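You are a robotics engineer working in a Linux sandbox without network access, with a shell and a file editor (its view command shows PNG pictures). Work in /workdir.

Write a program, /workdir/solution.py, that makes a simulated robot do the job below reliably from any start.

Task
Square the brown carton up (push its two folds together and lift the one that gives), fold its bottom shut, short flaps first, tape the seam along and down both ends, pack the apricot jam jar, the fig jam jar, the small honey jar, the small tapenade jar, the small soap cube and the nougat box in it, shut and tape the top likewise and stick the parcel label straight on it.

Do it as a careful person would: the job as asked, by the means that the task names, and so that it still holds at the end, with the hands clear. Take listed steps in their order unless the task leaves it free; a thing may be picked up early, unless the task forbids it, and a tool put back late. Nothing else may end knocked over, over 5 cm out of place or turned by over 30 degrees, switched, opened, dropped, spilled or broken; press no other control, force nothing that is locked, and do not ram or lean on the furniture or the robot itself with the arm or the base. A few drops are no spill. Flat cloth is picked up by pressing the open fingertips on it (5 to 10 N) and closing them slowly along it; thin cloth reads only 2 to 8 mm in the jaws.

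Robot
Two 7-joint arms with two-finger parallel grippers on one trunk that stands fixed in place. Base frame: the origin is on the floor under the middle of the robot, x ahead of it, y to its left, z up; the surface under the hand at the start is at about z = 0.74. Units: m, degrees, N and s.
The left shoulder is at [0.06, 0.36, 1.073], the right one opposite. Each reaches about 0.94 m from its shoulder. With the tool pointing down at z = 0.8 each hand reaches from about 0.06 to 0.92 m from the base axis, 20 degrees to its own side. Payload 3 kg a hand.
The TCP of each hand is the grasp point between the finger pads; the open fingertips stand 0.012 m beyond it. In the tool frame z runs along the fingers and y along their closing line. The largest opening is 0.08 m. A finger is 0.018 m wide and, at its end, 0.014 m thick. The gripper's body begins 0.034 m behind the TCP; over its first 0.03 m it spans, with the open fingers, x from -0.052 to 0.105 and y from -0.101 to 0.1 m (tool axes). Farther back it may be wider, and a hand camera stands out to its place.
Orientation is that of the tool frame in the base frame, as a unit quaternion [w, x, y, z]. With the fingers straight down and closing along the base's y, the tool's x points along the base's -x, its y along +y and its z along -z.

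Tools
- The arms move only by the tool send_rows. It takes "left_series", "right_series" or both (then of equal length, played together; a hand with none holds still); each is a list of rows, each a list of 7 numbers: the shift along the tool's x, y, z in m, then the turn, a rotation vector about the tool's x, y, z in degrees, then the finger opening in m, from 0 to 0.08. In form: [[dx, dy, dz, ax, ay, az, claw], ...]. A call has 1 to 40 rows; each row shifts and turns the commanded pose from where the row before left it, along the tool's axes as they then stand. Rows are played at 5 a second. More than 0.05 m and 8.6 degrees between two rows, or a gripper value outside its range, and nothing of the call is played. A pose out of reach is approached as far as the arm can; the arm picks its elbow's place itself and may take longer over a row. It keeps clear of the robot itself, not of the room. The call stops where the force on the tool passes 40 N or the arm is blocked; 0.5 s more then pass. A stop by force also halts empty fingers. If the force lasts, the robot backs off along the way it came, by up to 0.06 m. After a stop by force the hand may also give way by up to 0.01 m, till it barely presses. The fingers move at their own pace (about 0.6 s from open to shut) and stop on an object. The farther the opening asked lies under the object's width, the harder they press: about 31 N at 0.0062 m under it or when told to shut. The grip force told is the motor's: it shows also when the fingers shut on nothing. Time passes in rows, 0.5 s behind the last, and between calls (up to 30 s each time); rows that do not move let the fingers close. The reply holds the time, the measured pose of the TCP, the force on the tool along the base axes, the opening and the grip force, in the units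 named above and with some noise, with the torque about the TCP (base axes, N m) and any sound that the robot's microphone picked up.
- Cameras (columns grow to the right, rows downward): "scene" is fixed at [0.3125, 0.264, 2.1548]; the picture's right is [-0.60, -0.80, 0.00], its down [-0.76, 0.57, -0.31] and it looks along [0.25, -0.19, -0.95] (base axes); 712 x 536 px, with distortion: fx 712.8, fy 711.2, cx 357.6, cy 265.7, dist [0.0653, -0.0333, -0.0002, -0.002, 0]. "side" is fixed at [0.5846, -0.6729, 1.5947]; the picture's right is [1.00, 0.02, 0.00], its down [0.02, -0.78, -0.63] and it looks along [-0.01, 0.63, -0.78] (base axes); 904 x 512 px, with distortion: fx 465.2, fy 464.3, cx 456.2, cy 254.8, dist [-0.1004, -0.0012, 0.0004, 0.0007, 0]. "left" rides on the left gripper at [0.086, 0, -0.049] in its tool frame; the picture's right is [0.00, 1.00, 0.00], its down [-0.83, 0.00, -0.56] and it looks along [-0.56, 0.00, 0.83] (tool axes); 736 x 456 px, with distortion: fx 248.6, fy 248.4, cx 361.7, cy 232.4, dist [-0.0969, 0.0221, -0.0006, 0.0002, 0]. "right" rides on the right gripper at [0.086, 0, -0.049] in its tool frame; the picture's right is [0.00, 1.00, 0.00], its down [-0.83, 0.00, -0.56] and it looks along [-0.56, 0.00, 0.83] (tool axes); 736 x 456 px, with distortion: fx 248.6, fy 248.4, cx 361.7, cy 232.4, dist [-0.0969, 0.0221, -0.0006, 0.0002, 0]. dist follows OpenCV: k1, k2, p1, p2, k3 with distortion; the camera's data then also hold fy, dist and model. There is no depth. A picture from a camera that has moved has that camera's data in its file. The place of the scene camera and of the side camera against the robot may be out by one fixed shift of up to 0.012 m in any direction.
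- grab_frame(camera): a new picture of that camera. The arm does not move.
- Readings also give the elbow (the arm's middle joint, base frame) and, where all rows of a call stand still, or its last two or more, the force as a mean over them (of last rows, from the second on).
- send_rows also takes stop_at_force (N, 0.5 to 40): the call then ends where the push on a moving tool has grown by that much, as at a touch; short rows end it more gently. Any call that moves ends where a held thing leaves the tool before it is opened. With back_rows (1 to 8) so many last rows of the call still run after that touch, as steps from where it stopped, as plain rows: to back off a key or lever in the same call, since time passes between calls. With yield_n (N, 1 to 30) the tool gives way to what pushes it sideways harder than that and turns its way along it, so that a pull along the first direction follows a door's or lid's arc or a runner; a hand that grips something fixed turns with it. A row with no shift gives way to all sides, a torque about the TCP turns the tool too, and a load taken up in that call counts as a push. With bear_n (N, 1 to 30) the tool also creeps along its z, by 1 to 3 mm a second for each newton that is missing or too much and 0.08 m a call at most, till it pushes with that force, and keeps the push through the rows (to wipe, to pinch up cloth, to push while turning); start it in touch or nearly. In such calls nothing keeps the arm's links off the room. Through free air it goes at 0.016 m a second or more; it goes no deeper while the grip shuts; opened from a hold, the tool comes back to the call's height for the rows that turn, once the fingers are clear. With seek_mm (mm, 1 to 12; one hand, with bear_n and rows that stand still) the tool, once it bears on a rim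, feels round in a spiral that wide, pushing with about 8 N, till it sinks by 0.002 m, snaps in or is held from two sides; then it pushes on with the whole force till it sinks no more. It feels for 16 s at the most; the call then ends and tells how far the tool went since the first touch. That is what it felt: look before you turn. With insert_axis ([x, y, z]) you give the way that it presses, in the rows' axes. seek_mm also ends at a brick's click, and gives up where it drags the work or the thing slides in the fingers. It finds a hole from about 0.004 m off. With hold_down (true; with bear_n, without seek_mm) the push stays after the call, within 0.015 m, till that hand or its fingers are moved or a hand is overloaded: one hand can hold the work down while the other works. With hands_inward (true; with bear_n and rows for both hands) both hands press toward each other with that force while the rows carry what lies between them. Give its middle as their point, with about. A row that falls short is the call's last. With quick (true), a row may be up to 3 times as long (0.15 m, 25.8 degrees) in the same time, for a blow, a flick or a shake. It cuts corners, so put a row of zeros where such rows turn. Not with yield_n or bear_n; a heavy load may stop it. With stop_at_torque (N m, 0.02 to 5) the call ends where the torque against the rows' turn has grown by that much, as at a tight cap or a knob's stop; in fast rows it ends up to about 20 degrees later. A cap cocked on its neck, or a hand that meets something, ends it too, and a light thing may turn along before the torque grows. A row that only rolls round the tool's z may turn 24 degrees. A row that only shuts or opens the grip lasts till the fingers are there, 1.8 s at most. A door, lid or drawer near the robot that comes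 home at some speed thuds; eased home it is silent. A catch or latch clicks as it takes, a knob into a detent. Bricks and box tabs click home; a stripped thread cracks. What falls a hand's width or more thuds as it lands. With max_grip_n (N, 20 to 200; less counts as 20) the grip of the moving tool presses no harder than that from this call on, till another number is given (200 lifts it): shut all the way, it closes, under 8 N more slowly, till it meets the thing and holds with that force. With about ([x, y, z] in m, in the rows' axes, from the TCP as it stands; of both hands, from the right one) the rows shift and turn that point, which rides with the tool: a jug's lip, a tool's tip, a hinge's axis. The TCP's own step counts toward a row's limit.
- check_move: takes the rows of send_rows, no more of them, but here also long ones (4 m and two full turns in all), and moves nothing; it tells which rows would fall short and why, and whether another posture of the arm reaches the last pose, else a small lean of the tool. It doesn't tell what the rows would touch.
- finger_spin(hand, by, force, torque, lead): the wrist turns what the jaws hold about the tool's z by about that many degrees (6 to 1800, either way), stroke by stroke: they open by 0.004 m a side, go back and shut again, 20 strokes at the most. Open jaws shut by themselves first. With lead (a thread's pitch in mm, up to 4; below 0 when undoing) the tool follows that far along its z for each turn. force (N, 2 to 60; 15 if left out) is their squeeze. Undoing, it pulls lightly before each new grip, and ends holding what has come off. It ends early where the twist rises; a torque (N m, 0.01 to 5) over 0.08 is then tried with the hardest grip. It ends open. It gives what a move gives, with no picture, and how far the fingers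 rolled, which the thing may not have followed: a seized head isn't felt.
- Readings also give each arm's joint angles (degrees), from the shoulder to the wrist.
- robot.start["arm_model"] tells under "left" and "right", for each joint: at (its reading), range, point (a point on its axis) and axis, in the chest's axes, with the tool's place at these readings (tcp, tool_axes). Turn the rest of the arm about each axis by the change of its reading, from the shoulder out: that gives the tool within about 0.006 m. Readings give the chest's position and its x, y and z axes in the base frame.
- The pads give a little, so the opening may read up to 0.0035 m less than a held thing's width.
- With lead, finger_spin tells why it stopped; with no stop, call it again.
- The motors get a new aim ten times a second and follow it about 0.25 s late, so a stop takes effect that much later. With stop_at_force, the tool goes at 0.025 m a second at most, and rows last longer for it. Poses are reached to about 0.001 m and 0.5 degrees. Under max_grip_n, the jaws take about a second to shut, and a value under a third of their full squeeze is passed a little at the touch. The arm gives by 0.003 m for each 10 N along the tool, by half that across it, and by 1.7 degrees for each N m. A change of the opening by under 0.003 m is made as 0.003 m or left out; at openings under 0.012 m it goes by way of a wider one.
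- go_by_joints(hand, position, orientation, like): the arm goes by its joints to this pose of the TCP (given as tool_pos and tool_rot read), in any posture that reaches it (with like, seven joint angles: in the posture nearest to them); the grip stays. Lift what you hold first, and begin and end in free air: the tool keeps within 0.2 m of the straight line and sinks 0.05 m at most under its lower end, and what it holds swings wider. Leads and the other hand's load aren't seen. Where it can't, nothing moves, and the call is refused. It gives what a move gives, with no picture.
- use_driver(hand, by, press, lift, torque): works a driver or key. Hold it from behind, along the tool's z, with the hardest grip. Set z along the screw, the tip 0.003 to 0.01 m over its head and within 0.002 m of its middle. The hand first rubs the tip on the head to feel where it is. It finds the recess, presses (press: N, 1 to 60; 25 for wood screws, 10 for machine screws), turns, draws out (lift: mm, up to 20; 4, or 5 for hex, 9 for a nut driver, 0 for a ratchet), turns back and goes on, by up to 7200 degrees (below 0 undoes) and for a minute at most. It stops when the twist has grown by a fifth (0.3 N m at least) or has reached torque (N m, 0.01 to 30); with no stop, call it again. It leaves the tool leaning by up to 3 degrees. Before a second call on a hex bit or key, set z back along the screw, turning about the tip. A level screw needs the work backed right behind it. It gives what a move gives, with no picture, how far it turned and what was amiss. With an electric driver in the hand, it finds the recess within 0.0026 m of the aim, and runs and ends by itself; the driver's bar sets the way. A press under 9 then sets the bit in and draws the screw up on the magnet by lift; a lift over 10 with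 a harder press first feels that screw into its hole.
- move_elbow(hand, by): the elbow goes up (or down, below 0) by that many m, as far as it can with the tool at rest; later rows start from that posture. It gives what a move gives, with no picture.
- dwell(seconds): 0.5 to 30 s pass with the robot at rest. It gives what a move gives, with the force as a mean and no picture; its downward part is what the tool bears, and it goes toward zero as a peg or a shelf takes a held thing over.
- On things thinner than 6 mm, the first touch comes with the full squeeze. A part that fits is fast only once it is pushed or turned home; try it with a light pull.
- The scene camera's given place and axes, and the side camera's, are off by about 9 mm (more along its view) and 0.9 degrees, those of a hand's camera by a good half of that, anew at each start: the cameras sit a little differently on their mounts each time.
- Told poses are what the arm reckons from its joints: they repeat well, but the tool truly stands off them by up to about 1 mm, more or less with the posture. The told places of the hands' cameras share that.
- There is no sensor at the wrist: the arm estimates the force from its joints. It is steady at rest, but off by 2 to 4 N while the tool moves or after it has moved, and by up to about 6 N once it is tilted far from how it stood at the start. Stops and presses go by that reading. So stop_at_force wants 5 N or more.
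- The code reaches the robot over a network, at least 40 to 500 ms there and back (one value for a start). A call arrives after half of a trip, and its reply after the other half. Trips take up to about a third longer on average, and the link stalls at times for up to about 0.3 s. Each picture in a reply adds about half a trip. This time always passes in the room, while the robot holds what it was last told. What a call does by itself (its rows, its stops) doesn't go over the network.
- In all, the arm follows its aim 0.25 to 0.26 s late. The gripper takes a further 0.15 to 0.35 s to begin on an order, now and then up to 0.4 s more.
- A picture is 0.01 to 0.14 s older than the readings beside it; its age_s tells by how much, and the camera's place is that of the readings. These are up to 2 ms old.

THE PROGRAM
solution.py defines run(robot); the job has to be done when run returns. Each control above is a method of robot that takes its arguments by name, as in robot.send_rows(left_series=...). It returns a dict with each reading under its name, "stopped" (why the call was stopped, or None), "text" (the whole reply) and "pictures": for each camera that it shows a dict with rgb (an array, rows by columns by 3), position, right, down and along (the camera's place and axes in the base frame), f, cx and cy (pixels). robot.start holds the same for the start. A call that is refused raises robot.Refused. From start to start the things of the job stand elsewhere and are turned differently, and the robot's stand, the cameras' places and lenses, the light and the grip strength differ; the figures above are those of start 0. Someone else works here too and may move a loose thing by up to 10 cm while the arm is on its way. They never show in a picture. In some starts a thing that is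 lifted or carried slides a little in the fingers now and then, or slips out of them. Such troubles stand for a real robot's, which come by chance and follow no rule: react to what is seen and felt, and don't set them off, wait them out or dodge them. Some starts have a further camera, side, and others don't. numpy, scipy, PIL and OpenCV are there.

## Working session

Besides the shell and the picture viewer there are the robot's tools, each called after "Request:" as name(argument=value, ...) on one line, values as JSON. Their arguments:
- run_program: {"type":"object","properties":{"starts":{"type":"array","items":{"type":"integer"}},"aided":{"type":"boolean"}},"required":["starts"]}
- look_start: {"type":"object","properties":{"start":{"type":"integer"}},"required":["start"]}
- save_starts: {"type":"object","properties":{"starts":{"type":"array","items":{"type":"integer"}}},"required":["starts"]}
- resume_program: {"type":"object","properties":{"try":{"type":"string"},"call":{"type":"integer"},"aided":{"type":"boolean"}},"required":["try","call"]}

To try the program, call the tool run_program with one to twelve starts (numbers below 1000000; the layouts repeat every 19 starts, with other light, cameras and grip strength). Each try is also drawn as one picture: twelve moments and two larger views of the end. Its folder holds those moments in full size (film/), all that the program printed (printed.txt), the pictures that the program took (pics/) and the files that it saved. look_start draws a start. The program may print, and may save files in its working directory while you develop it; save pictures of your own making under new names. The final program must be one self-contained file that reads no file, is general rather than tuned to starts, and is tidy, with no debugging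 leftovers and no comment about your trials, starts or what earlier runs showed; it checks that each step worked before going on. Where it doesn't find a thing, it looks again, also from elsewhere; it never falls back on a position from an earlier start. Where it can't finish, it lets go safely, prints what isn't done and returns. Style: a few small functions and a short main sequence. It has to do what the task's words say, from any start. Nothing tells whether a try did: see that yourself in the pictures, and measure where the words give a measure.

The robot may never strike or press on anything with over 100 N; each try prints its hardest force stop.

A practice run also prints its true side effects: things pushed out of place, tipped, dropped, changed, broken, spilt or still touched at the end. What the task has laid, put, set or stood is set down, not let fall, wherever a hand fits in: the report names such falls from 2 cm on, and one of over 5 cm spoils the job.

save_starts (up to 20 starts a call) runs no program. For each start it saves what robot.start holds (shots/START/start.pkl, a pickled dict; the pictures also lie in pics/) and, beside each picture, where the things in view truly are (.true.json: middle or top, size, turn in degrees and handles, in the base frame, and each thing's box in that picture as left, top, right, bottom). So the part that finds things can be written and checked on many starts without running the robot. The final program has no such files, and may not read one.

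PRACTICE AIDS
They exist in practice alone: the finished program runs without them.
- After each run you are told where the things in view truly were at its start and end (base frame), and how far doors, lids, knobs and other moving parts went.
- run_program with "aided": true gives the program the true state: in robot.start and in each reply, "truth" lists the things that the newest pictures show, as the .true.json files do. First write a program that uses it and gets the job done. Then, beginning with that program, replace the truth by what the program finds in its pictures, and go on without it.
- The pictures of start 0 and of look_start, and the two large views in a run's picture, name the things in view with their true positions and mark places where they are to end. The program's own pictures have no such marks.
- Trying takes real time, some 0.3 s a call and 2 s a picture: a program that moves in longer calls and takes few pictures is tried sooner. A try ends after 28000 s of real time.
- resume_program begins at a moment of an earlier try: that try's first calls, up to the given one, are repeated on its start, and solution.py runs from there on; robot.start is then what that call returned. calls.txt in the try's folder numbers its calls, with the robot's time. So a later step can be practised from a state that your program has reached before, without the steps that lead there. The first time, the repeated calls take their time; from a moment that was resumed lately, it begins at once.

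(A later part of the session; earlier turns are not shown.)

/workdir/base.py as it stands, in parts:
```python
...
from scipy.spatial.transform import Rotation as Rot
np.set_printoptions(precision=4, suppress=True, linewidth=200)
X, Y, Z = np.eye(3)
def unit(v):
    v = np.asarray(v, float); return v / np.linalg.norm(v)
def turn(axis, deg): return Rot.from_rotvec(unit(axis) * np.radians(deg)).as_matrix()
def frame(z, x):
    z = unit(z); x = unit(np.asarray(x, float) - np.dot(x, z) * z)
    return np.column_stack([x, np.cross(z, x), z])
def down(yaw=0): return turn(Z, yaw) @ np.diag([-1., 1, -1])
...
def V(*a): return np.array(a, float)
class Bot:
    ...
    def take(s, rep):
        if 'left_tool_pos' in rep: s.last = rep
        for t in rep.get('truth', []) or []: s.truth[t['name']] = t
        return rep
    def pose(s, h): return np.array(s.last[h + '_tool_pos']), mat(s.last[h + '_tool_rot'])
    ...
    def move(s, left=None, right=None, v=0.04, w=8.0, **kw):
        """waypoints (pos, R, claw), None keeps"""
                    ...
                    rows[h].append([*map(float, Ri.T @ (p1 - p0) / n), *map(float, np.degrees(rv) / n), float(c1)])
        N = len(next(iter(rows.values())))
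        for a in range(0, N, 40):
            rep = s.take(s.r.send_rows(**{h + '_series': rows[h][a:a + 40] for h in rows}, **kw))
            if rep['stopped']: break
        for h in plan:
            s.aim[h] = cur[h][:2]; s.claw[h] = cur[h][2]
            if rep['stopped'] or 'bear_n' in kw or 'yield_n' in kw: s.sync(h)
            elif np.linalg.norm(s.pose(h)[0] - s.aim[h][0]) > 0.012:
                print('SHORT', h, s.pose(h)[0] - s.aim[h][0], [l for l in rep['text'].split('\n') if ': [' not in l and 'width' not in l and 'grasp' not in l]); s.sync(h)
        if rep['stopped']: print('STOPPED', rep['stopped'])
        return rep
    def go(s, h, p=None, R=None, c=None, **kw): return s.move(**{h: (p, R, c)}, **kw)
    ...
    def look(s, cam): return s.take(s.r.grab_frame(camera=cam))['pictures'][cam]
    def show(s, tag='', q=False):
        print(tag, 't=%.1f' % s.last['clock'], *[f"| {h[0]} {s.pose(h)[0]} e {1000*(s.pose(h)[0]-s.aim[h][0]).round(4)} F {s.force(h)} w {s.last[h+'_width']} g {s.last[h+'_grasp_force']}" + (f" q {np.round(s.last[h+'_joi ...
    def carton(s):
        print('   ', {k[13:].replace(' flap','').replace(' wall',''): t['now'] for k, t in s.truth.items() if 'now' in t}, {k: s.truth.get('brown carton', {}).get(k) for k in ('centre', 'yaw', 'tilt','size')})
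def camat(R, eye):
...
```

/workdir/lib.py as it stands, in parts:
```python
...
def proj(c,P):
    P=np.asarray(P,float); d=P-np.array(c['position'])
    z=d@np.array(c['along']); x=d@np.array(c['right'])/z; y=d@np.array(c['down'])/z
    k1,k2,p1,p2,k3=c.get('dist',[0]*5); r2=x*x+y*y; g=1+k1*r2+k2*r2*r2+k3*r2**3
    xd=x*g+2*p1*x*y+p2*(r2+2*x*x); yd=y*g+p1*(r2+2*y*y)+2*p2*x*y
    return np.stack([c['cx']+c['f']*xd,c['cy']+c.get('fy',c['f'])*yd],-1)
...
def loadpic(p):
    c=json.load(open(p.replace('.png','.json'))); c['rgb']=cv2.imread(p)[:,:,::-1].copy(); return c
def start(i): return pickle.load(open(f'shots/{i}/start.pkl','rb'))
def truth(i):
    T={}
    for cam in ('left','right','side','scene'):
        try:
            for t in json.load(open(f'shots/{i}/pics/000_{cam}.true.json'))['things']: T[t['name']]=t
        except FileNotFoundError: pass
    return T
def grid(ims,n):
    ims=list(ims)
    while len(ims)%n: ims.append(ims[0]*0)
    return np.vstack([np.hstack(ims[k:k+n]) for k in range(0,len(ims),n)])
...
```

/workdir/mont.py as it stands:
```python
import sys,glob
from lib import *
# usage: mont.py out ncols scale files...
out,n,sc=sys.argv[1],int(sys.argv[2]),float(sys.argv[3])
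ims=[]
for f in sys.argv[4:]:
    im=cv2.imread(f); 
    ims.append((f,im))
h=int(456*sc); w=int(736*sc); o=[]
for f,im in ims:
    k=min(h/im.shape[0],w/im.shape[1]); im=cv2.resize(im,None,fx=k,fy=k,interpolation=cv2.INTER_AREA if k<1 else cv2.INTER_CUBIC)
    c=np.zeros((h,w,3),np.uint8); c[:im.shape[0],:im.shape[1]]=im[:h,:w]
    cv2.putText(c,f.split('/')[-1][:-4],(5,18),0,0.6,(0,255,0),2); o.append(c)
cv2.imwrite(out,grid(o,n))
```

Request:
run_program(starts=[13], aided=true)

```text
start 13: the program ran to its end; ended at 67 s after 43 calls; force stops 0; side effects: none; picture: runs/004_start13/film.png
truly, at the start (base frame, m): brown carton middle [0.579, 0.154, 0.741], turned -90.0 degrees; apricot jam jar middle [0.694, 0.478, 0.774], turned -47.0 degrees; brown carton inside top [0.537, 0.154, 0.813], turned -90.0 degrees; fig jam jar middle [0.75, 0.419, 0.774], turned -47.0 degrees; small honey jar middle [0.756, 0.537, 0.774], turned -47.0 degrees; small tapenade jar middle [0.812, 0.477, 0.774], turned -47.0 degrees; small soap cube middle [0.632, 0.42, 0.767], turned -47.0 degrees; nougat box middle [0.688, 0.36, 0.765], turned -47.0 degrees; parcel label middle [0.64, -0.364, 0.815], turned -76.0 degrees; brown carton back top flap middle [0.663, 0.015, 0.75], turned to 0.0 degrees (shut 90.0, open 0.0); brown carton back wall middle [0.58, 0.014, 0.75], turned to 178.0 degrees (shut 90.0, open 0.0); goods tray middle [0.722, 0.449, 0.748], turned -47.0 degrees; green tape gun middle [0.619, -0.202, 0.769], turned -2.0 degrees; brown carton back bottom flap middle [0.497, 0.013, 0.75], turned to 0.0 degrees (shut 90.0, open 0.0); brown carton front top flap middle [0.662, 0.155, 0.741], turned to 0.0 degrees (shut 90.0, open 0.0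); brown carton left bottom flap middle [0.499, 0.183, 0.747], turned to 0.0 degrees (shut 90.0, open 0.0)
truly, at the end (base frame, m): brown carton middle [0.616, 0.191, 0.741], turned -88.0 degrees; apricot jam jar middle [0.694, 0.478, 0.774], turned -47.0 degrees; brown carton inside top [0.574, 0.19, 0.813], turned -88.0 degrees; fig jam jar middle [0.75, 0.419, 0.774], turned -47.0 degrees; small honey jar middle [0.756, 0.537, 0.774], turned -47.0 degrees; small tapenade jar middle [0.812, 0.477, 0.774], turned -47.0 degrees; small soap cube middle [0.632, 0.42, 0.767], turned -47.0 degrees; nougat box middle [0.688, 0.36, 0.765], turned -47.0 degrees; parcel label middle [0.64, -0.364, 0.815], turned -76.0 degrees; brown carton back bottom flap middle [0.536, 0.105, 0.857], turned to 0.1 degrees (shut 90.0, open 0.0); brown carton back wall middle [0.619, 0.107, 0.857], turned to 126.9 degrees (shut 90.0, open 0.0); brown carton right bottom flap middle [0.541, 0.046, 0.798], turned to 0.0 degrees (shut 90.0, open 0.0); brown carton right wall middle [0.621, 0.048, 0.798], turned to 53.1 degrees (shut 90.0, open 0.0); brown carton left wall middle [0.614, 0.251, 0.8], turned to 53.1 degrees (shut 90.0, open 0.0); brown carton left bottom flap middle [0.534, 0.248, 0.8], turned to 0.0 degrees (shut 90.0, open 0.0); brown carton back top flap middle [0.702, 0.11, 0.857], turned to 0.1 degrees (shut 90.0, open 0.0)
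truly, parts that move: brown carton back top flap turns from 90 (shut) to 0 (open) degrees: 0 at the start, 0 to 0.1 on the way, 0.1 at the end; brown carton back wall turns from 90 (shut) to 0 (open) degrees: 178 at the start, 68.6 to 178 on the way, 126.9 at the end; brown carton back bottom flap turns from 90 (shut) to 0 (open) degrees: 0 at the start, 0 to 0.1 on the way, 0.1 at the end; brown carton front top flap turns from 90 (shut) to 0 (open) degrees: 0 at the start, 0 to 0 on the way, 0 at the end; brown carton left bottom flap turns from 90 (shut) to 0 (open) degrees: 0 at the start, 0 to 0 on the way, 0 at the end; brown carton left wall turns from 90 (shut) to 0 (open) degrees: 2 at the start, 2 to 111.4 on the way, 53.1 at the end; brown carton front bottom flap turns from 90 (shut) to 0 (open) degrees: 0 at the start, 0 to 0.2 on the way, 0.2 at the end; brown carton left top flap turns from 90 (shut) to 0 (open) degrees: 0 at the start, 0 to 0 on the way, 0 at the end
'left bottom': 0.0, 'left': 56.7, 'front bottom': 0.0, 'left top': 0.0, 'right bottom': -0.0} {'centre': [0.58, 0.155, 0.741], 'yaw': -90.0, 'tilt': 0, 'size': [0.2, 0.095, 0.003]}
70 t=47.3 | l [0.5813 0.2741 0.7589] e [ 2.3 13.1  4.5] F [-2.1 28.6  8.8] w 0.0504 g 0.0 | r [ 0.5815 -0.0113  0.8834] e [  2.5 -10.4   2.2] F [ -1.9 -22.7   7.3] w 0.0501 g 0.6
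    {'back top': 0.0, 'back': 113.8, 'back bottom': 0.0, 'front top': 0.0, 'left bottom': 0.0, 'left': 66.3, 'front bottom': 0.0, 'left top': 0.0, 'right bottom': -0.0, 'right top': -0.0} {'centre': [0.581, 0.153, 0.741], 'yaw': -90.0, 'tilt': 0, 'size': [0.2, 0.095, 0.003]}
80 t=49.1 | l [0.5831 0.2708 0.7619] e [4.1 9.8 7.5] F [ 1.2 24.5 12.6] w 0.0504 g 0.0 | r [0.5824 0.0158 0.895 ] e [ 3.4 -6.9  7.5] F [ -2.  -14.6  14.3] w 0.0501 g 0.6
    {'back top': 0.0, 'back': 87.6, 'back bottom': 0.0, 'front top': 0.0, 'left bottom': 0.0, 'left': 92.5, 'front bottom': 0.0, 'left top': 0.0, 'right bottom': -0.0, 'right top': -0.0} {'centre': [0.583, 0.118, 0.741], 'yaw': -90.0, 'tilt': 0, 'size': [0.2, 0.095, 0.003]}
SHORT right [ 0.0036 -0.0151 -0.002 ] ['clock: 50.7']
90 t=50.7 | l [0.582  0.2738 0.7548] e [ 3.  12.8  0.4] F [ 1.  30.1 -2.7] w 0.0504 g 0.2 | r [0.5826 0.0319 0.8876] e [0. 0. 0.] F [ -1.2 -29.6   1.9] w 0.0501 g 0.1
    {'back top': 0.0, 'back': 68.6, 'back bottom': 0.0, 'front top': 0.0, 'left bottom': 0.0, 'left': 111.4, 'front bottom': 0.2, 'left top': 0.0, 'right bottom': -0.0, 'right top': -0.0} {'centre': [0.583, 0.092, 0.744], 'yaw': -90.0, 'tilt': 1, 'size': [0.2, 0.095, 0.003]}
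SHORT right [-0.0029  0.0116  0.0018] ['clock: 53.5']
    {'back top': 0.0, 'back': 84.9, 'back bottom': 0.0, 'front top': 0.0, 'left bottom': 0.0, 'left': 95.1, 'front bottom': 0.2, 'left top': 0.0, 'right bottom': -0.0, 'right top': -0.0, 'right': 95.1} {'centre': [0.58, 0.09, 0.755], 'yaw': -90.0, 'tilt': 8, 'size': [0.2, 0.095, 0.003]}
    {'back top': 0.1, 'back': 126.9, 'back bottom': 0.1, 'front top': 0.0, 'left bottom': 0.0, 'left': 53.1, 'front bottom': 0.2, 'left top': 0.0, 'right bottom': 0.0, 'right top': -0.0, 'right': 53.1} {'centre': [0.616, 0.191, 0.741], 'yaw': -88.0, 'tilt': 0, 'size': [0.2, 0.095, 0.003]}
    {'back top': 0.1, 'back': 126.9, 'back bottom': 0.1, 'front top': 0.0, 'left bottom': 0.0, 'left': 53.1, 'front bottom': 0.2, 'left top': 0.0, 'right bottom': 0.0, 'right top': -0.0, 'right': 53.1} {'centre': [0.616, 0.191, 0.741], 'yaw': -88.0, 'tilt': 0, 'size': [0.2, 0.095, 0.003]}
```

```bash
cd /workdir; R=runs/004_start13; grep -v "^    " $R/printed.txt | cut -c1-220; grep -o "'left': [0-9.]*" $R/printed.txt | tr '\n' ' '; ls $R/pics | grep png | tr '\n' ' ';  python3 mont.py v/a.png 3 0.85 $(ls $R/pics/0*.png | tail -n +5 | head -9)
```

```text
 t=4.6 | l [0.5502 0.1998 1.0499] e [ 0.2 -0.2 -0.1] F [ 0.2  0.6 -1.9] w 0.0801 g 0.0 q [  1  -4  17 127   1  57  17] | r [ 0.5505 -0.0501  1.0999] e [ 0.5 -0.1 -0.1] F [ 1.1 -1.   1.4] w 0.0801 g 0.1 q [  24   -2   -3 
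 t=7.7 | l [0.5503 0.1996 1.0497] e [ 0.3 -0.4 -0.3] F [ 0.   0.9 -0.5] w 0.0801 g 0.0 q [  5  -4  13 126   1  58 -73] | r [ 0.5502 -0.0503  1.0999] e [ 0.2 -0.3 -0.1] F [ 1.2 -0.3  2. ] w 0.0801 g 0.1 q [  24   -2   -3 
 t=13.1 | l [0.5505 0.1998 1.0502] e [ 0.5 -0.2  0.2] F [-1.1  0.8 -0.9] w 0.0 g 33.6 q [  0  -4  18 127   2  57 107] | r [ 0.5502 -0.0504  1.0999] e [ 0.2 -0.4 -0.1] F [ 1.1 -0.2  2.1] w 0.0801 g 0.0 q [  24   -2   -3  
 t=21.6 | l [0.5793 0.2787 0.841 ] e [ 0.3 -0.3  1. ] F [-0.7 -0.5  0.1] w 0.0504 g 0.0 q [-16  21  23 132 -16  30 -70] | r [ 0.5793 -0.1117  0.8396] e [ 0.3 -0.7 -0.4] F [ 0.1 -0.5 -1.4] w 0.0501 g 0.0 q [ 28  25  -3 12
STOPPED stopped in row 8 (left hand): the force on the tool changed by as much as was asked; the commanded pose now lies on the row's line, as far along as the tool got
touch t=25.8 | l [0.5794 0.2791 0.7524] e [0. 0. 0.] F [-0.3 -1.5  0.7] w 0.0501 g 0.1 | r [ 0.5785 -0.1121  0.7705] e [-0.5 -1.1  0.5] F [-1.2  1.9  0.1] w 0.0501 g 0.0
up t=26.6 | l [0.5796 0.279  0.7546] e [ 0.2 -0.1  0.2] F [ 0.  -0.9 -0.6] w 0.0504 g 0.1 | r [ 0.5786 -0.1121  0.7704] e [-0.4 -1.1  0.4] F [-1.1  1.9  0.2] w 0.0501 g 0.0
STOPPED stopped in row 9 (right hand): the force on the tool changed by as much as was asked; the commanded pose now lies on the row's line, as far along as the tool got
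touch t=29.0 | l [0.5796 0.2791 0.7545] e [0.2 0.  0.1] F [-0.4 -1.  -0.3] w 0.0504 g 0.1 | r [ 0.5785 -0.1114  0.7525] e [0. 0. 0.] F [-0.4 -0.2  0.3] w 0.0501 g 0.1
up t=29.8 | l [0.5796 0.2791 0.7545] e [0.2 0.  0.1] F [-0.3 -1.1 -0.5] w 0.0504 g 0.0 | r [ 0.5782 -0.1121  0.7544] e [-0.3 -0.7 -0.1] F [-1.3  1.1 -2. ] w 0.0501 g 0.2
0.015 t=31.4 | l [0.5795 0.2689 0.7544] e [ 0.5 -0.1  0. ] F [-1.7  0.6 -0.7] w 0.0504 g 0.0 | r [ 0.5792 -0.1017  0.7537] e [ 0.2 -0.7 -0.8] F [-0.1 -0.5 -0.2] w 0.0501 g 0.0
0.013 t=32.2 | l [0.5793 0.2671 0.7542] e [ 0.3  0.1 -0.2] F [-0.9  0.  -0.5] w 0.0504 g 0.0 | r [ 0.5788 -0.1001  0.7541] e [-0.2 -1.1 -0.4] F [-1.4  0.1 -0.4] w 0.0501 g 0.0
0.011 t=33.0 | l [0.5793 0.265  0.7544] e [0.3 0.  0. ] F [-0.9  0.6 -1.2] w 0.0504 g 0.0 | r [ 0.579  -0.0977  0.7542] e [ 0.  -0.7 -0.3] F [-1.   1.5  0. ] w 0.0501 g 0.0
0.009 t=33.8 | l [0.5794 0.2634 0.7543] e [ 0.4  0.4 -0.1] F [-0.6  1.6 -1.8] w 0.0504 g 0.1 | r [ 0.579  -0.096   0.7541] e [ 0.  -1.  -0.4] F [-1.8  1.2 -0.8] w 0.0501 g 0.1
0.007 t=34.6 | l [0.5795 0.2624 0.7542] e [ 0.5  1.4 -0.2] F [ 0.   3.9 -1. ] w 0.0504 g 0.1 | r [ 0.5794 -0.0945  0.7542] e [ 0.4 -1.5 -0.3] F [-1.3 -2.  -1.4] w 0.0501 g 0.3
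4 t=35.4 | l [0.5794 0.2625 0.7541] e [ 0.4  1.5 -0.3] F [ 0.5  3.8 -1.8] w 0.0504 g 0.3 | r [ 0.5787 -0.0943  0.7588] e [-0.3 -1.6 -0.6] F [-0.6 -1.5 -0.6] w 0.0501 g 0.1
8 t=36.4 | l [0.5794 0.263  0.754 ] e [ 0.4  2.  -0.4] F [ 0.   5.4 -2. ] w 0.0504 g 0.0 | r [ 0.5785 -0.0935  0.7686] e [-0.5 -1.9 -0.5] F [-0.7 -3.4 -0.2] w 0.0501 g 0.3
12 t=37.5 | l [0.5794 0.2632 0.754 ] e [ 0.4  2.2 -0.4] F [-0.1  5.8 -1.6] w 0.0504 g 0.0 | r [ 0.5786 -0.0929  0.7778] e [-0.4 -3.  -0.9] F [-0.2 -3.1  0.6] w 0.0501 g 0.1
20 t=39.0 | l [0.5794 0.2648 0.7544] e [0.4 3.8 0. ] F [-0.5  8.8 -1.1] w 0.0504 g 0.1 | r [ 0.5791 -0.0892  0.7971] e [ 0.1 -4.6 -0.4] F [-0.8 -6.9  0.2] w 0.0501 g 0.2
30 t=40.6 | l [0.5793 0.2644 0.7543] e [ 0.3  3.4 -0.1] F [ 1.4  8.9 -2. ] w 0.0504 g 0.0 | r [ 0.5796 -0.0776  0.8194] e [ 0.6 -3.4 -0.2] F [-1.8 -5.2  0.5] w 0.0501 g 0.6
40 t=42.3 | l [0.5793 0.2649 0.7542] e [ 0.3  3.9 -0.2] F [ 1.2 10.  -2.5] w 0.0504 g 0.1 | r [ 0.5793 -0.0643  0.8402] e [ 0.3 -4.1  0.6] F [-1.2 -8.   4.4] w 0.0501 g 0.1
50 t=44.1 | l [0.5792 0.2653 0.7539] e [ 0.2  4.3 -0.5] F [ 1.6 10.4 -2.8] w 0.0501 g 0.1 | r [ 0.58   -0.0464  0.8595] e [ 1.  -3.4  2.7] F [-1.2 -6.6  4.8] w 0.0501 g 0.4
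60 t=45.7 | l [0.5802 0.2685 0.7558] e [1.2 7.5 1.4] F [-0.2 16.4  1.8] w 0.0504 g 0.0 | r [ 0.5801 -0.03    0.8722] e [ 1.1 -7.   1.4] F [ -3.2 -14.2   3.8] w 0.0501 g 0.8
70 t=47.3 | l [0.5813 0.2741 0.7589] e [ 2.3 13.1  4.5] F [-2.1 28.6  8.8] w 0.0504 g 0.0 | r [ 0.5815 -0.0113  0.8834] e [  2.5 -10.4   2.2] F [ -1.9 -22.7   7.3] w 0.0501 g 0.6
80 t=49.1 | l [0.5831 0.2708 0.7619] e [4.1 9.8 7.5] F [ 1.2 24.5 12.6] w 0.0504 g 0.0 | r [0.5824 0.0158 0.895 ] e [ 3.4 -6.9  7.5] F [ -2.  -14.6  14.3] w 0.0501 g 0.6
SHORT right [ 0.0036 -0.0151 -0.002 ] ['clock: 50.7']
90 t=50.7 | l [0.582  0.2738 0.7548] e [ 3.  12.8  0.4] F [ 1.  30.1 -2.7] w 0.0504 g 0.2 | r [0.5826 0.0319 0.8876] e [0. 0. 0.] F [ -1.2 -29.6   1.9] w 0.0501 g 0.1
SHORT right [-0.0029  0.0116  0.0018] ['clock: 53.5']
'left': 2.0 'left': 2.0 'left': 2.0 'left': 2.0 'left': 2.0 'left': 2.0 'left': 2.0 'left': 2.0 'left': 2.0 'left': 2.0 'left': 27.1 'left': 37.4 'left': 48.1 'left': 56.7 'left': 66.3 'left': 92.5 'left': 111.4 'left': 95.1 'left': 53.1 'left': 53.1 000_left.png 000_right.png 000_scene.png 000_side.png 003_right.png 006_right.png 009_right.png 021_scene.png 031_scene.png 035_scene.png 039_scene.png 042_scene.png 043_side.png 045_scene.png 047_scene.png 050_scene.png 
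```

View /workdir/v/a.png

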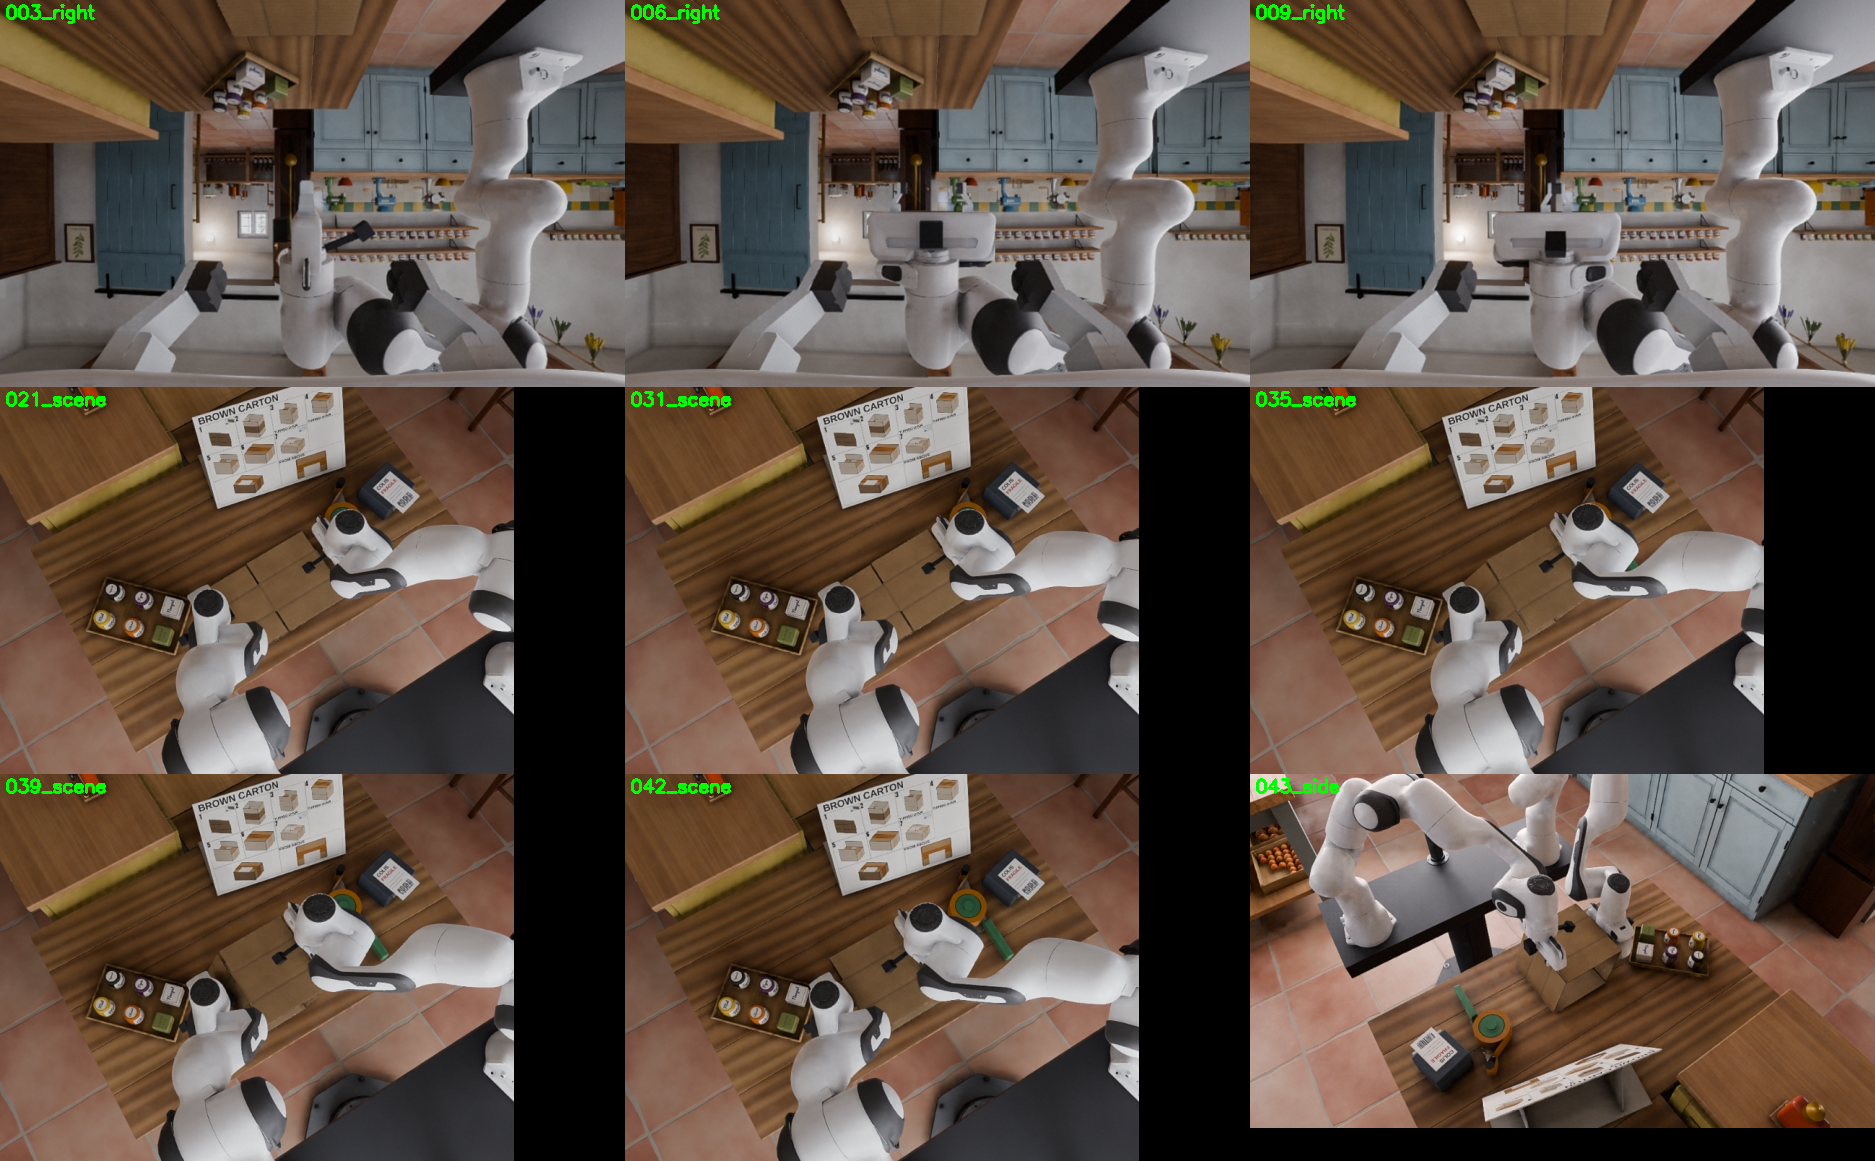

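```bash
cd /workdir; P=runs/004_start13/pics; python3 - <<'E'
from lib import *
P='runs/004_start13/pics/'
o=[]
for f in ('003','006','009'):
    c=loadpic(P+f+'_right.png'); s=0.0005
    xs=np.arange(-0.13,0.13,s); zs=np.arange(0.28,-0.03,-s); X,Zz=np.meshgrid(xs,zs)
    uv=proj(c,np.stack([0.55+X,X*0+0.2,1.05+Zz],-1)).astype(np.float32)
    im=cv2.remap(c['rgb'],uv[...,0],uv[...,1],cv2.INTER_CUBIC)[:,:,::-1].copy()
    for x in np.arange(-0.12,0.13,0.02): cv2.line(im,(int((x+0.13)/s),0),(int((x+0.13)/s),700),(0,0,255) if abs(x)<1e-6 else (0,150,0),1)
    for z in np.arange(-0.02,0.28,0.02): cv2.line(im,(0,int((0.28-z)/s)),(900,int((0.28-z)/s)),(0,0,255) if abs(z)<1e-6 else (0,150,0),1)
    o.append(im)
cv2.imwrite('v/a.png',grid(o,3))
E
```

```text
(no output)
```

View /workdir/v/a.png

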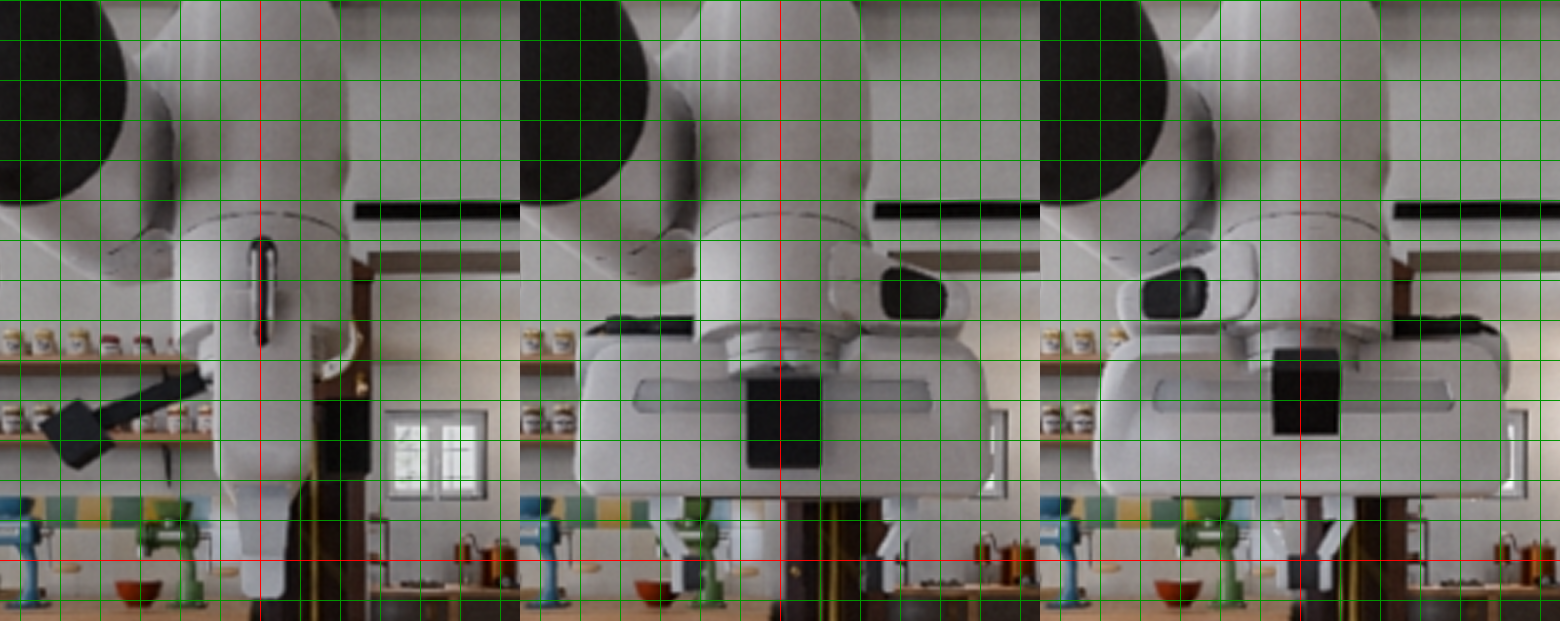

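```bash
cd /workdir; tail -12 runs/004_start13/calls.txt | tr '\n' ';'; cat > e.py <<'E'
def run(robot):
    b = Bot(robot)
    b.look('scene'); b.carton()
    for i in range(3):
        b.take(robot.dwell(seconds=30)); b.show(); b.carton()
    u = V(0,-1,0)
    for i in range(12):
        b.go('right', b.aim['right'][0]+0.008*u - 0.001*i*Z*(i>4)*0.5, v=0.004); b.show(); b.carton()
    b.go('right', b.aim['right'][0]+0.03*u+0.03*Z, v=0.005); b.look('scene'); b.carton()
E
cat base.py e.py > solution.py
```

```text
32 47.3 s send_rows;33 47.4 s grab_frame;34 49.1 s send_rows;35 50.7 s send_rows;36 50.8 s grab_frame;37 51.0 s grab_frame;38 53.5 s send_rows;39 53.6 s grab_frame;40 55.6 s send_rows;41 55.7 s grab_frame;42 66.4 s dwell;43 66.5 s grab_frame;
```

Request:
resume_program(try="004_start13", call=35, aided=true)

```text
start 13: the program ran to its end; ended at 159 s after 18 calls; force stops 1, the hardest at 40 N; side effects: none; picture: runs/005_start13/film.png
truly, at the start (base frame, m): brown carton middle [0.579, 0.154, 0.741], turned -90.0 degrees; apricot jam jar middle [0.694, 0.478, 0.774], turned -47.0 degrees; brown carton inside top [0.537, 0.154, 0.813], turned -90.0 degrees; fig jam jar middle [0.75, 0.419, 0.774], turned -47.0 degrees; small honey jar middle [0.756, 0.537, 0.774], turned -47.0 degrees; small tapenade jar middle [0.812, 0.477, 0.774], turned -47.0 degrees; small soap cube middle [0.632, 0.42, 0.767], turned -47.0 degrees; nougat box middle [0.688, 0.36, 0.765], turned -47.0 degrees; parcel label middle [0.64, -0.364, 0.815], turned -76.0 degrees; brown carton back top flap middle [0.663, 0.015, 0.75], turned to 0.0 degrees (shut 90.0, open 0.0); brown carton back wall middle [0.58, 0.014, 0.75], turned to 178.0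 degrees (shut 90.0, open 0.0); goods tray middle [0.722, 0.449, 0.748], turned -47.0 degrees; green tape gun middle [0.619, -0.202, 0.769], turned -2.0 degrees; brown carton back bottom flap middle [0.497, 0.013, 0.75], turned to 0.0 degrees (shut 90.0, open 0.0); brown carton front top flap middle [0.662, 0.155, 0.741], turned to 0.0 degrees (shut 90.0, open 0.0); brown carton left bottom flap middle [0.499, 0.183, 0.747], turned to 0.0 degrees (shut 90.0, open 0.0)
truly, at the end (base frame, m): brown carton middle [0.581, 0.091, 0.741], turned -90.0 degrees; apricot jam jar middle [0.694, 0.478, 0.774], turned -47.0 degrees; brown carton inside top [0.539, 0.091, 0.813], turned -90.0 degrees; fig jam jar middle [0.75, 0.419, 0.774], turned -47.0 degrees; small honey jar middle [0.756, 0.537, 0.774], turned -47.0 degrees; small tapenade jar middle [0.812, 0.477, 0.774], turned -47.0 degrees; small soap cube middle [0.632, 0.42, 0.767], turned -47.0 degrees; nougat box middle [0.688, 0.36, 0.765], turned -47.0 degrees; parcel label middle [0.64, -0.364, 0.815], turned -76.0 degrees; brown carton left wall middle [0.581, 0.16, 0.806], turned to 62.8 degrees (shut 90.0, open 0.0); brown carton back wall middle [0.581, 0.027, 0.869], turned to 117.2 degrees (shut 90.0, open 0.0); brown carton left bottom flap middle [0.502, 0.16, 0.806], turned to -0.0 degrees (shut 90.0, open 0.0); brown carton right top flap middle [0.66, -0.043, 0.805], turned to 0.0 degrees (shut 90.0, open 0.0); brown carton left top flap middle [0.661, 0.16, 0.806], turned to -0.0 degrees (shut 90.0, open 0.0); brown carton back top flap middle [0.664, 0.027, 0.869], turned to 0.0 degrees (shut 90.0, open 0.0); brown carton right bottom flap middle [0.501, -0.042, 0.805], turned to 0.0 degrees (shut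 90.0, open 0.0)
truly, parts that move: brown carton back top flap turns from 90 (shut) to 0 (open) degrees: 0 at the start, 0 to 0 on the way, 0 at the end; brown carton back wall turns from 90 (shut) to 0 (open) degrees: 178 at the start, 68.4 to 178 on the way, 117.2 at the end; brown carton back bottom flap turns from 90 (shut) to 0 (open) degrees: 0 at the start, 0 to 0 on the way, 0 at the end; brown carton front top flap turns from 90 (shut) to 0 (open) degrees: 0 at the start, 0 to 0.2 on the way, 0.2 at the end; brown carton left bottom flap turns from 90 (shut) to 0 (open) degrees: 0 at the start, 0 to 0 on the way, -0 at the end; brown carton left wall turns from 90 (shut) to 0 (open) degrees: 2 at the start, 2 to 111.6 on the way, 62.8 at the end; brown carton front bottom flap turns from 90 (shut) to 0 (open) degrees: 0 at the start, 0 to 0.2 on the way, 0.2 at the end; brown carton left top flap turns from 90 (shut) to 0 (open) degrees: 0 at the start, 0 to 0 on the way, -0 at the end
81, 0.089, 0.741], 'yaw': -90.0, 'tilt': 0, 'size': [0.2, 0.095, 0.003]}
SHORT right [0.0004 0.0047 0.0118] ['clock: 151.4']
 t=151.4 | l [0.5789 0.2611 0.7549] e [ -3.1 -12.7  -0.1] F [ 0.9 -1.  -0.6] w 0.0504 g 0.0 | r [ 0.5806 -0.0143  0.8948] e [0. 0. 0.] F [-4.4  0.9 26.1] w 0.0504 g 2.3
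    {'left': 92.2, 'back': 87.8, 'left bottom': -0.0, 'left top': -0.0, 'back bottom': 0.0, 'back top': 0.0, 'front bottom': 0.1} {'centre': [0.581, 0.089, 0.741], 'yaw': -90.0, 'tilt': 0, 'size': [0.2, 0.095, 0.003]}
 t=152.6 | l [0.5789 0.261  0.7549] e [ -3.1 -12.8  -0.1] F [ 0.9 -1.  -0.6] w 0.0504 g 0.0 | r [ 0.5827 -0.024   0.8945] e [ 2.1 -1.7  3.7] F [-2.6 -0.3 34.2] w 0.0498 g 0.0
    {'left': 88.3, 'back': 91.7, 'left bottom': -0.0, 'left top': -0.0, 'back bottom': 0.0, 'back top': 0.0, 'front bottom': 0.2} {'centre': [0.581, 0.089, 0.741], 'yaw': -90.0, 'tilt': 0, 'size': [0.2, 0.095, 0.003]}
STOPPED stopped in row 3 (right hand): the force on the tool passed its limit at 40 N (the readings are from after the stop); the commanded pose is now the measured one
 t=154.1 | l [0.5794 0.2614 0.7544] e [ -2.6 -12.4  -0.6] F [-0.5 -0.4 -0.5] w 0.0504 g 0.2 | r [ 0.5832 -0.0321  0.8943] e [0. 0. 0.] F [-1.6  1.6  2.5] w 0.0501 g 0.7
    {'left': 84.5, 'back': 95.5, 'left bottom': -0.0, 'left top': -0.0, 'back bottom': 0.0, 'back top': 0.0, 'front bottom': 0.2} {'centre': [0.581, 0.09, 0.741], 'yaw': -90.0, 'tilt': 0, 'size': [0.2, 0.095, 0.003]}
 t=155.3 | l [0.5792 0.261  0.7546] e [ -2.8 -12.8  -0.4] F [-0.9  0.  -0.3] w 0.0504 g 0.1 | r [ 0.5846 -0.0401  0.893 ] e [1.4 0.  3.7] F [-3.1 -1.1  9.7] w 0.0501 g 0.2
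    {'left': 81.2, 'back': 98.8, 'left bottom': -0.0, 'left top': -0.0, 'back bottom': 0.0, 'back top': 0.0, 'front bottom': 0.2} {'centre': [0.581, 0.09, 0.741], 'yaw': -90.0, 'tilt': 0, 'size': [0.2, 0.095, 0.003]}
 t=156.6 | l [0.579  0.261  0.7547] e [ -3.  -12.8  -0.3] F [-0.9  0.  -0.3] w 0.0504 g 0.1 | r [ 0.5852 -0.049   0.891 ] e [ 2.  -0.9  7.2] F [-1.8 -2.5 18.4] w 0.0504 g 1.8
    {'left': 77.3, 'back': 102.7, 'left bottom': -0.0, 'left top': -0.0, 'back bottom': 0.0, 'back top': 0.0, 'front bottom': 0.2} {'centre': [0.581, 0.09, 0.741], 'yaw': -90.0, 'tilt': 0, 'size': [0.2, 0.095, 0.003]}
    {'left': 62.8, 'back': 117.2, 'left bottom': -0.0, 'left top': -0.0, 'back bottom': 0.0, 'back top': 0.0, 'front bottom': 0.2, 'right top': 0.0, 'right bottom': 0.0} {'centre': [0.581, 0.091, 0.741], 'yaw': -90.0, 'tilt': 0, 'size': [0.2, 0.095, 0.003]}
```

```bash
cd /workdir; cat > kin.py <<'E'
import numpy as np, pickle
from base import *
_m = pickle.load(open('shots/0/start.pkl','rb'))['arm_model']
CH = V(0,0,1.073)
def _rod(a, t):
    K = np.array([[0,-a[2],a[1]],[a[2],0,-a[0]],[-a[1],a[0],0]]); return np.eye(3)+np.sin(t)*K+(1-np.cos(t))*K@K
def fk(h, q):
    m = _m[h]; R = np.eye(3); t = CH.copy(); ax=[]; pt=[]
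    for i in range(7):
        a = unit(m['axis'][i]); p = np.array(m['point'][i]); ax.append(R@a); pt.append(R@p+t)
        Ri = _rod(a, np.radians(q[i]-m['at'][i])); t = t + R@(p-Ri@p); R = R@Ri
    return R@np.array(m['tcp'])+t, R@np.array(m['tool_axes']).T, np.array(ax), np.array(pt)
def ik(h, p, R, q0, it=60, centre=0.05):
    lim = np.array(_m[h]['range']); q = np.array(q0, float); mid = lim.mean(1); half=(lim[:,1]-lim[:,0])/2
    for k in range(it):
        P, Q, ax, pt = fk(h, q)
        e = np.r_[p-P, 0.3*Rot.from_matrix(R@Q.T).as_rotvec()]
        J = np.vstack([np.cross(ax, P-pt).T, 0.3*ax.T])
        Ji = J.T@np.linalg.inv(J@J.T+1e-4*np.eye(6))
        s=(q-mid)/half
        dq = Ji@e + (np.eye(7)-Ji@J)@(-centre*(s**5*4+0.2*s))*(k<it-8)
        dq *= min(1, 0.3/np.abs(dq).max()); q = np.clip(q+np.degrees(dq), lim[:,0], lim[:,1])
    return q, np.linalg.norm(e)
def margin(h,q):
    lim = np.array(_m[h]['range']); return np.minimum(q-lim[:,0], lim[:,1]-q).min()
def postures(h,p,R,n=20):
    lim = np.array(_m[h]['range']); rng=np.random.default_rng(0); out=[]
    for i in range(n):
        q0=rng.uniform(lim[:,0],lim[:,1]); q0[:3]=rng.uniform(-50,50,3)
        q,e=ik(h,p,R,q0,150)
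        if e<2e-3 and all(np.abs(q-o).max()>25 for o in out): out.append(q)
    for q in out: print(h, q.round(), 'margin %.0f'%margin(h,q), 'elbow', fk(h,q)[3][3].round(2))
    return out
E
python3 - <<'E'
s=open('base.py').read()
a=s.index("            elif np.linalg.norm(s.pose(h)[0] - s.aim[h][0]) > 0.012:"); e=s.index("        if rep['stopped']: print")
s=s[:a]+"""        notes = [l for l in rep['text'].split('\\n') if ': [' not in l and '_width' not in l and '_grasp' not in l and not l.startswith('clock') and not l.startswith('stopped')]
        if notes: print('NOTE', notes)
"""+s[e:]
s=s.replace("print('STOPPED', rep['stopped'])","print('STOPPED', rep['stopped'][:90])")
s=s.replace("""        print('   ', {k[13:].replace(' flap','').replace(' wall',''): t['now'] for k, t in s.truth.items() if 'now' in t}, {k: s.truth.get('brown carton', {}).get(k) for k in ('centre', 'yaw', 'tilt','size')})""",
"""        c = s.truth.get('brown carton', {})
        print('   ', ' '.join(sorted(''.join(w[0] for w in k.split()[2:]).rstrip('f').upper() + ':%.0f' % t['now'] for k, t in s.truth.items() if 'now' in t)), c.get('centre'), c.get('yaw'), c.get('tilt'))""")
s=s.replace("if 'left_tool_pos' in rep: s.last = rep","if 'left_tool_pos' in rep: s.last = rep\n        if rep.get('truth'): s.truth = {}")
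s=s.replace("np.set_printoptions","END = 'x' * 0\nnp.set_printoptions")
open('base.py','w').write(s)
E
cat > e.py <<'E'
def run(robot):
    b = Bot(robot)
    c = V(0.579,0.154,0.74); u = V(0,-1,0)
    Lf = c - 0.1*u; H = c + 0.1*u
    RL = frame(-Z, -u); g = 0.06
    RR = turn(X, 10) @ down(0)
    tipL = lambda p: p + 0.012*Z - 0.009*u
    offR = V(0, -g/2, 0.012)       # outer finger's inner tip edge in tool axes
    tipR = lambda p: p - RR @ offR
    b.move(left=(tipL(Lf - 0.012*u + 0.1*Z), RL, 0.06), right=(tipR(H + 0.152*u + 0.1*Z), RR, g))
    b.move(left=(tipL(Lf - 0.012*u + 0.0015*Z),), right=(tipR(H + 0.152*u + 0.0045*Z),), v=0.02); b.show()
    b.look('scene')
    def corner(th, sq=0.0, press=0.0):
        t = np.radians(th); return H + (0.14*np.cos(t) + 0.0015*np.sin(t) - sq)*u + (0.14*np.sin(t) - press)*Z
    b.move(left=(tipL(Lf + 0.003*u + 0.0015*Z),), right=(tipR(corner(1.9, 0.003)),), v=0.004); b.show()
    for th in (6,12,20,30,45):
        b.go('right', tipR(corner(th, 0.004, 0.002)), v=0.008); b.show(th); b.carton()
    b.look('scene')
    sh = 0.08*u; H += sh; Lf += sh
    b.move(left=(b.aim['left'][0]+sh,), right=(b.aim['right'][0]+sh,), v=0.01); b.show('shift'); b.carton()
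    for th in (55,65,75,85):
        t = np.radians(th); back = max(0, 0.043 - 0.055/np.tan(t))
        b.move(left=(tipL(Lf + (0.002-back)*u + 0.0015*Z),), right=(tipR(corner(th, 0.003, 0.002+(th-50)/35*0.006)),), v=0.008); b.show(th); b.carton()
    b.look('side')
    b.go('left', b.aim['left'][0] - 0.03*u + 0.02*Z, v=0.01); b.go('left', b.aim['left'][0] - 0.15*u + 0.2*Z); b.show(); b.carton()
    for top in (130, 150, 170):
        for th in range(95, top+1, 5):
            t = np.radians(th)
            b.go('right', tipR(corner(th, 0.0, 0.008 - 0.008*max(0,(th-100)/50)**.5)), v=0.012)
            if th%20==10: b.show(th); b.carton()
        b.look('side')
        b.move(right=[(tipR(corner(th, -0.005, -0.003)),) for th in list(range(top-5, 75, -5))], v=0.012); b.show('back'); b.carton()
        b.move(right=[(tipR(corner(th, 0.0, 0.004)),) for th in (85,90)], v=0.012); b.show('again'); b.carton()
    b.go('right', b.aim['right'][0]+0.01*u+0.05*Z, v=0.005); b.look('scene'); b.carton()
    b.take(robot.dwell(seconds=30)); b.carton()
E
cat base.py e.py > solution.py
```

```text
(no output)
```

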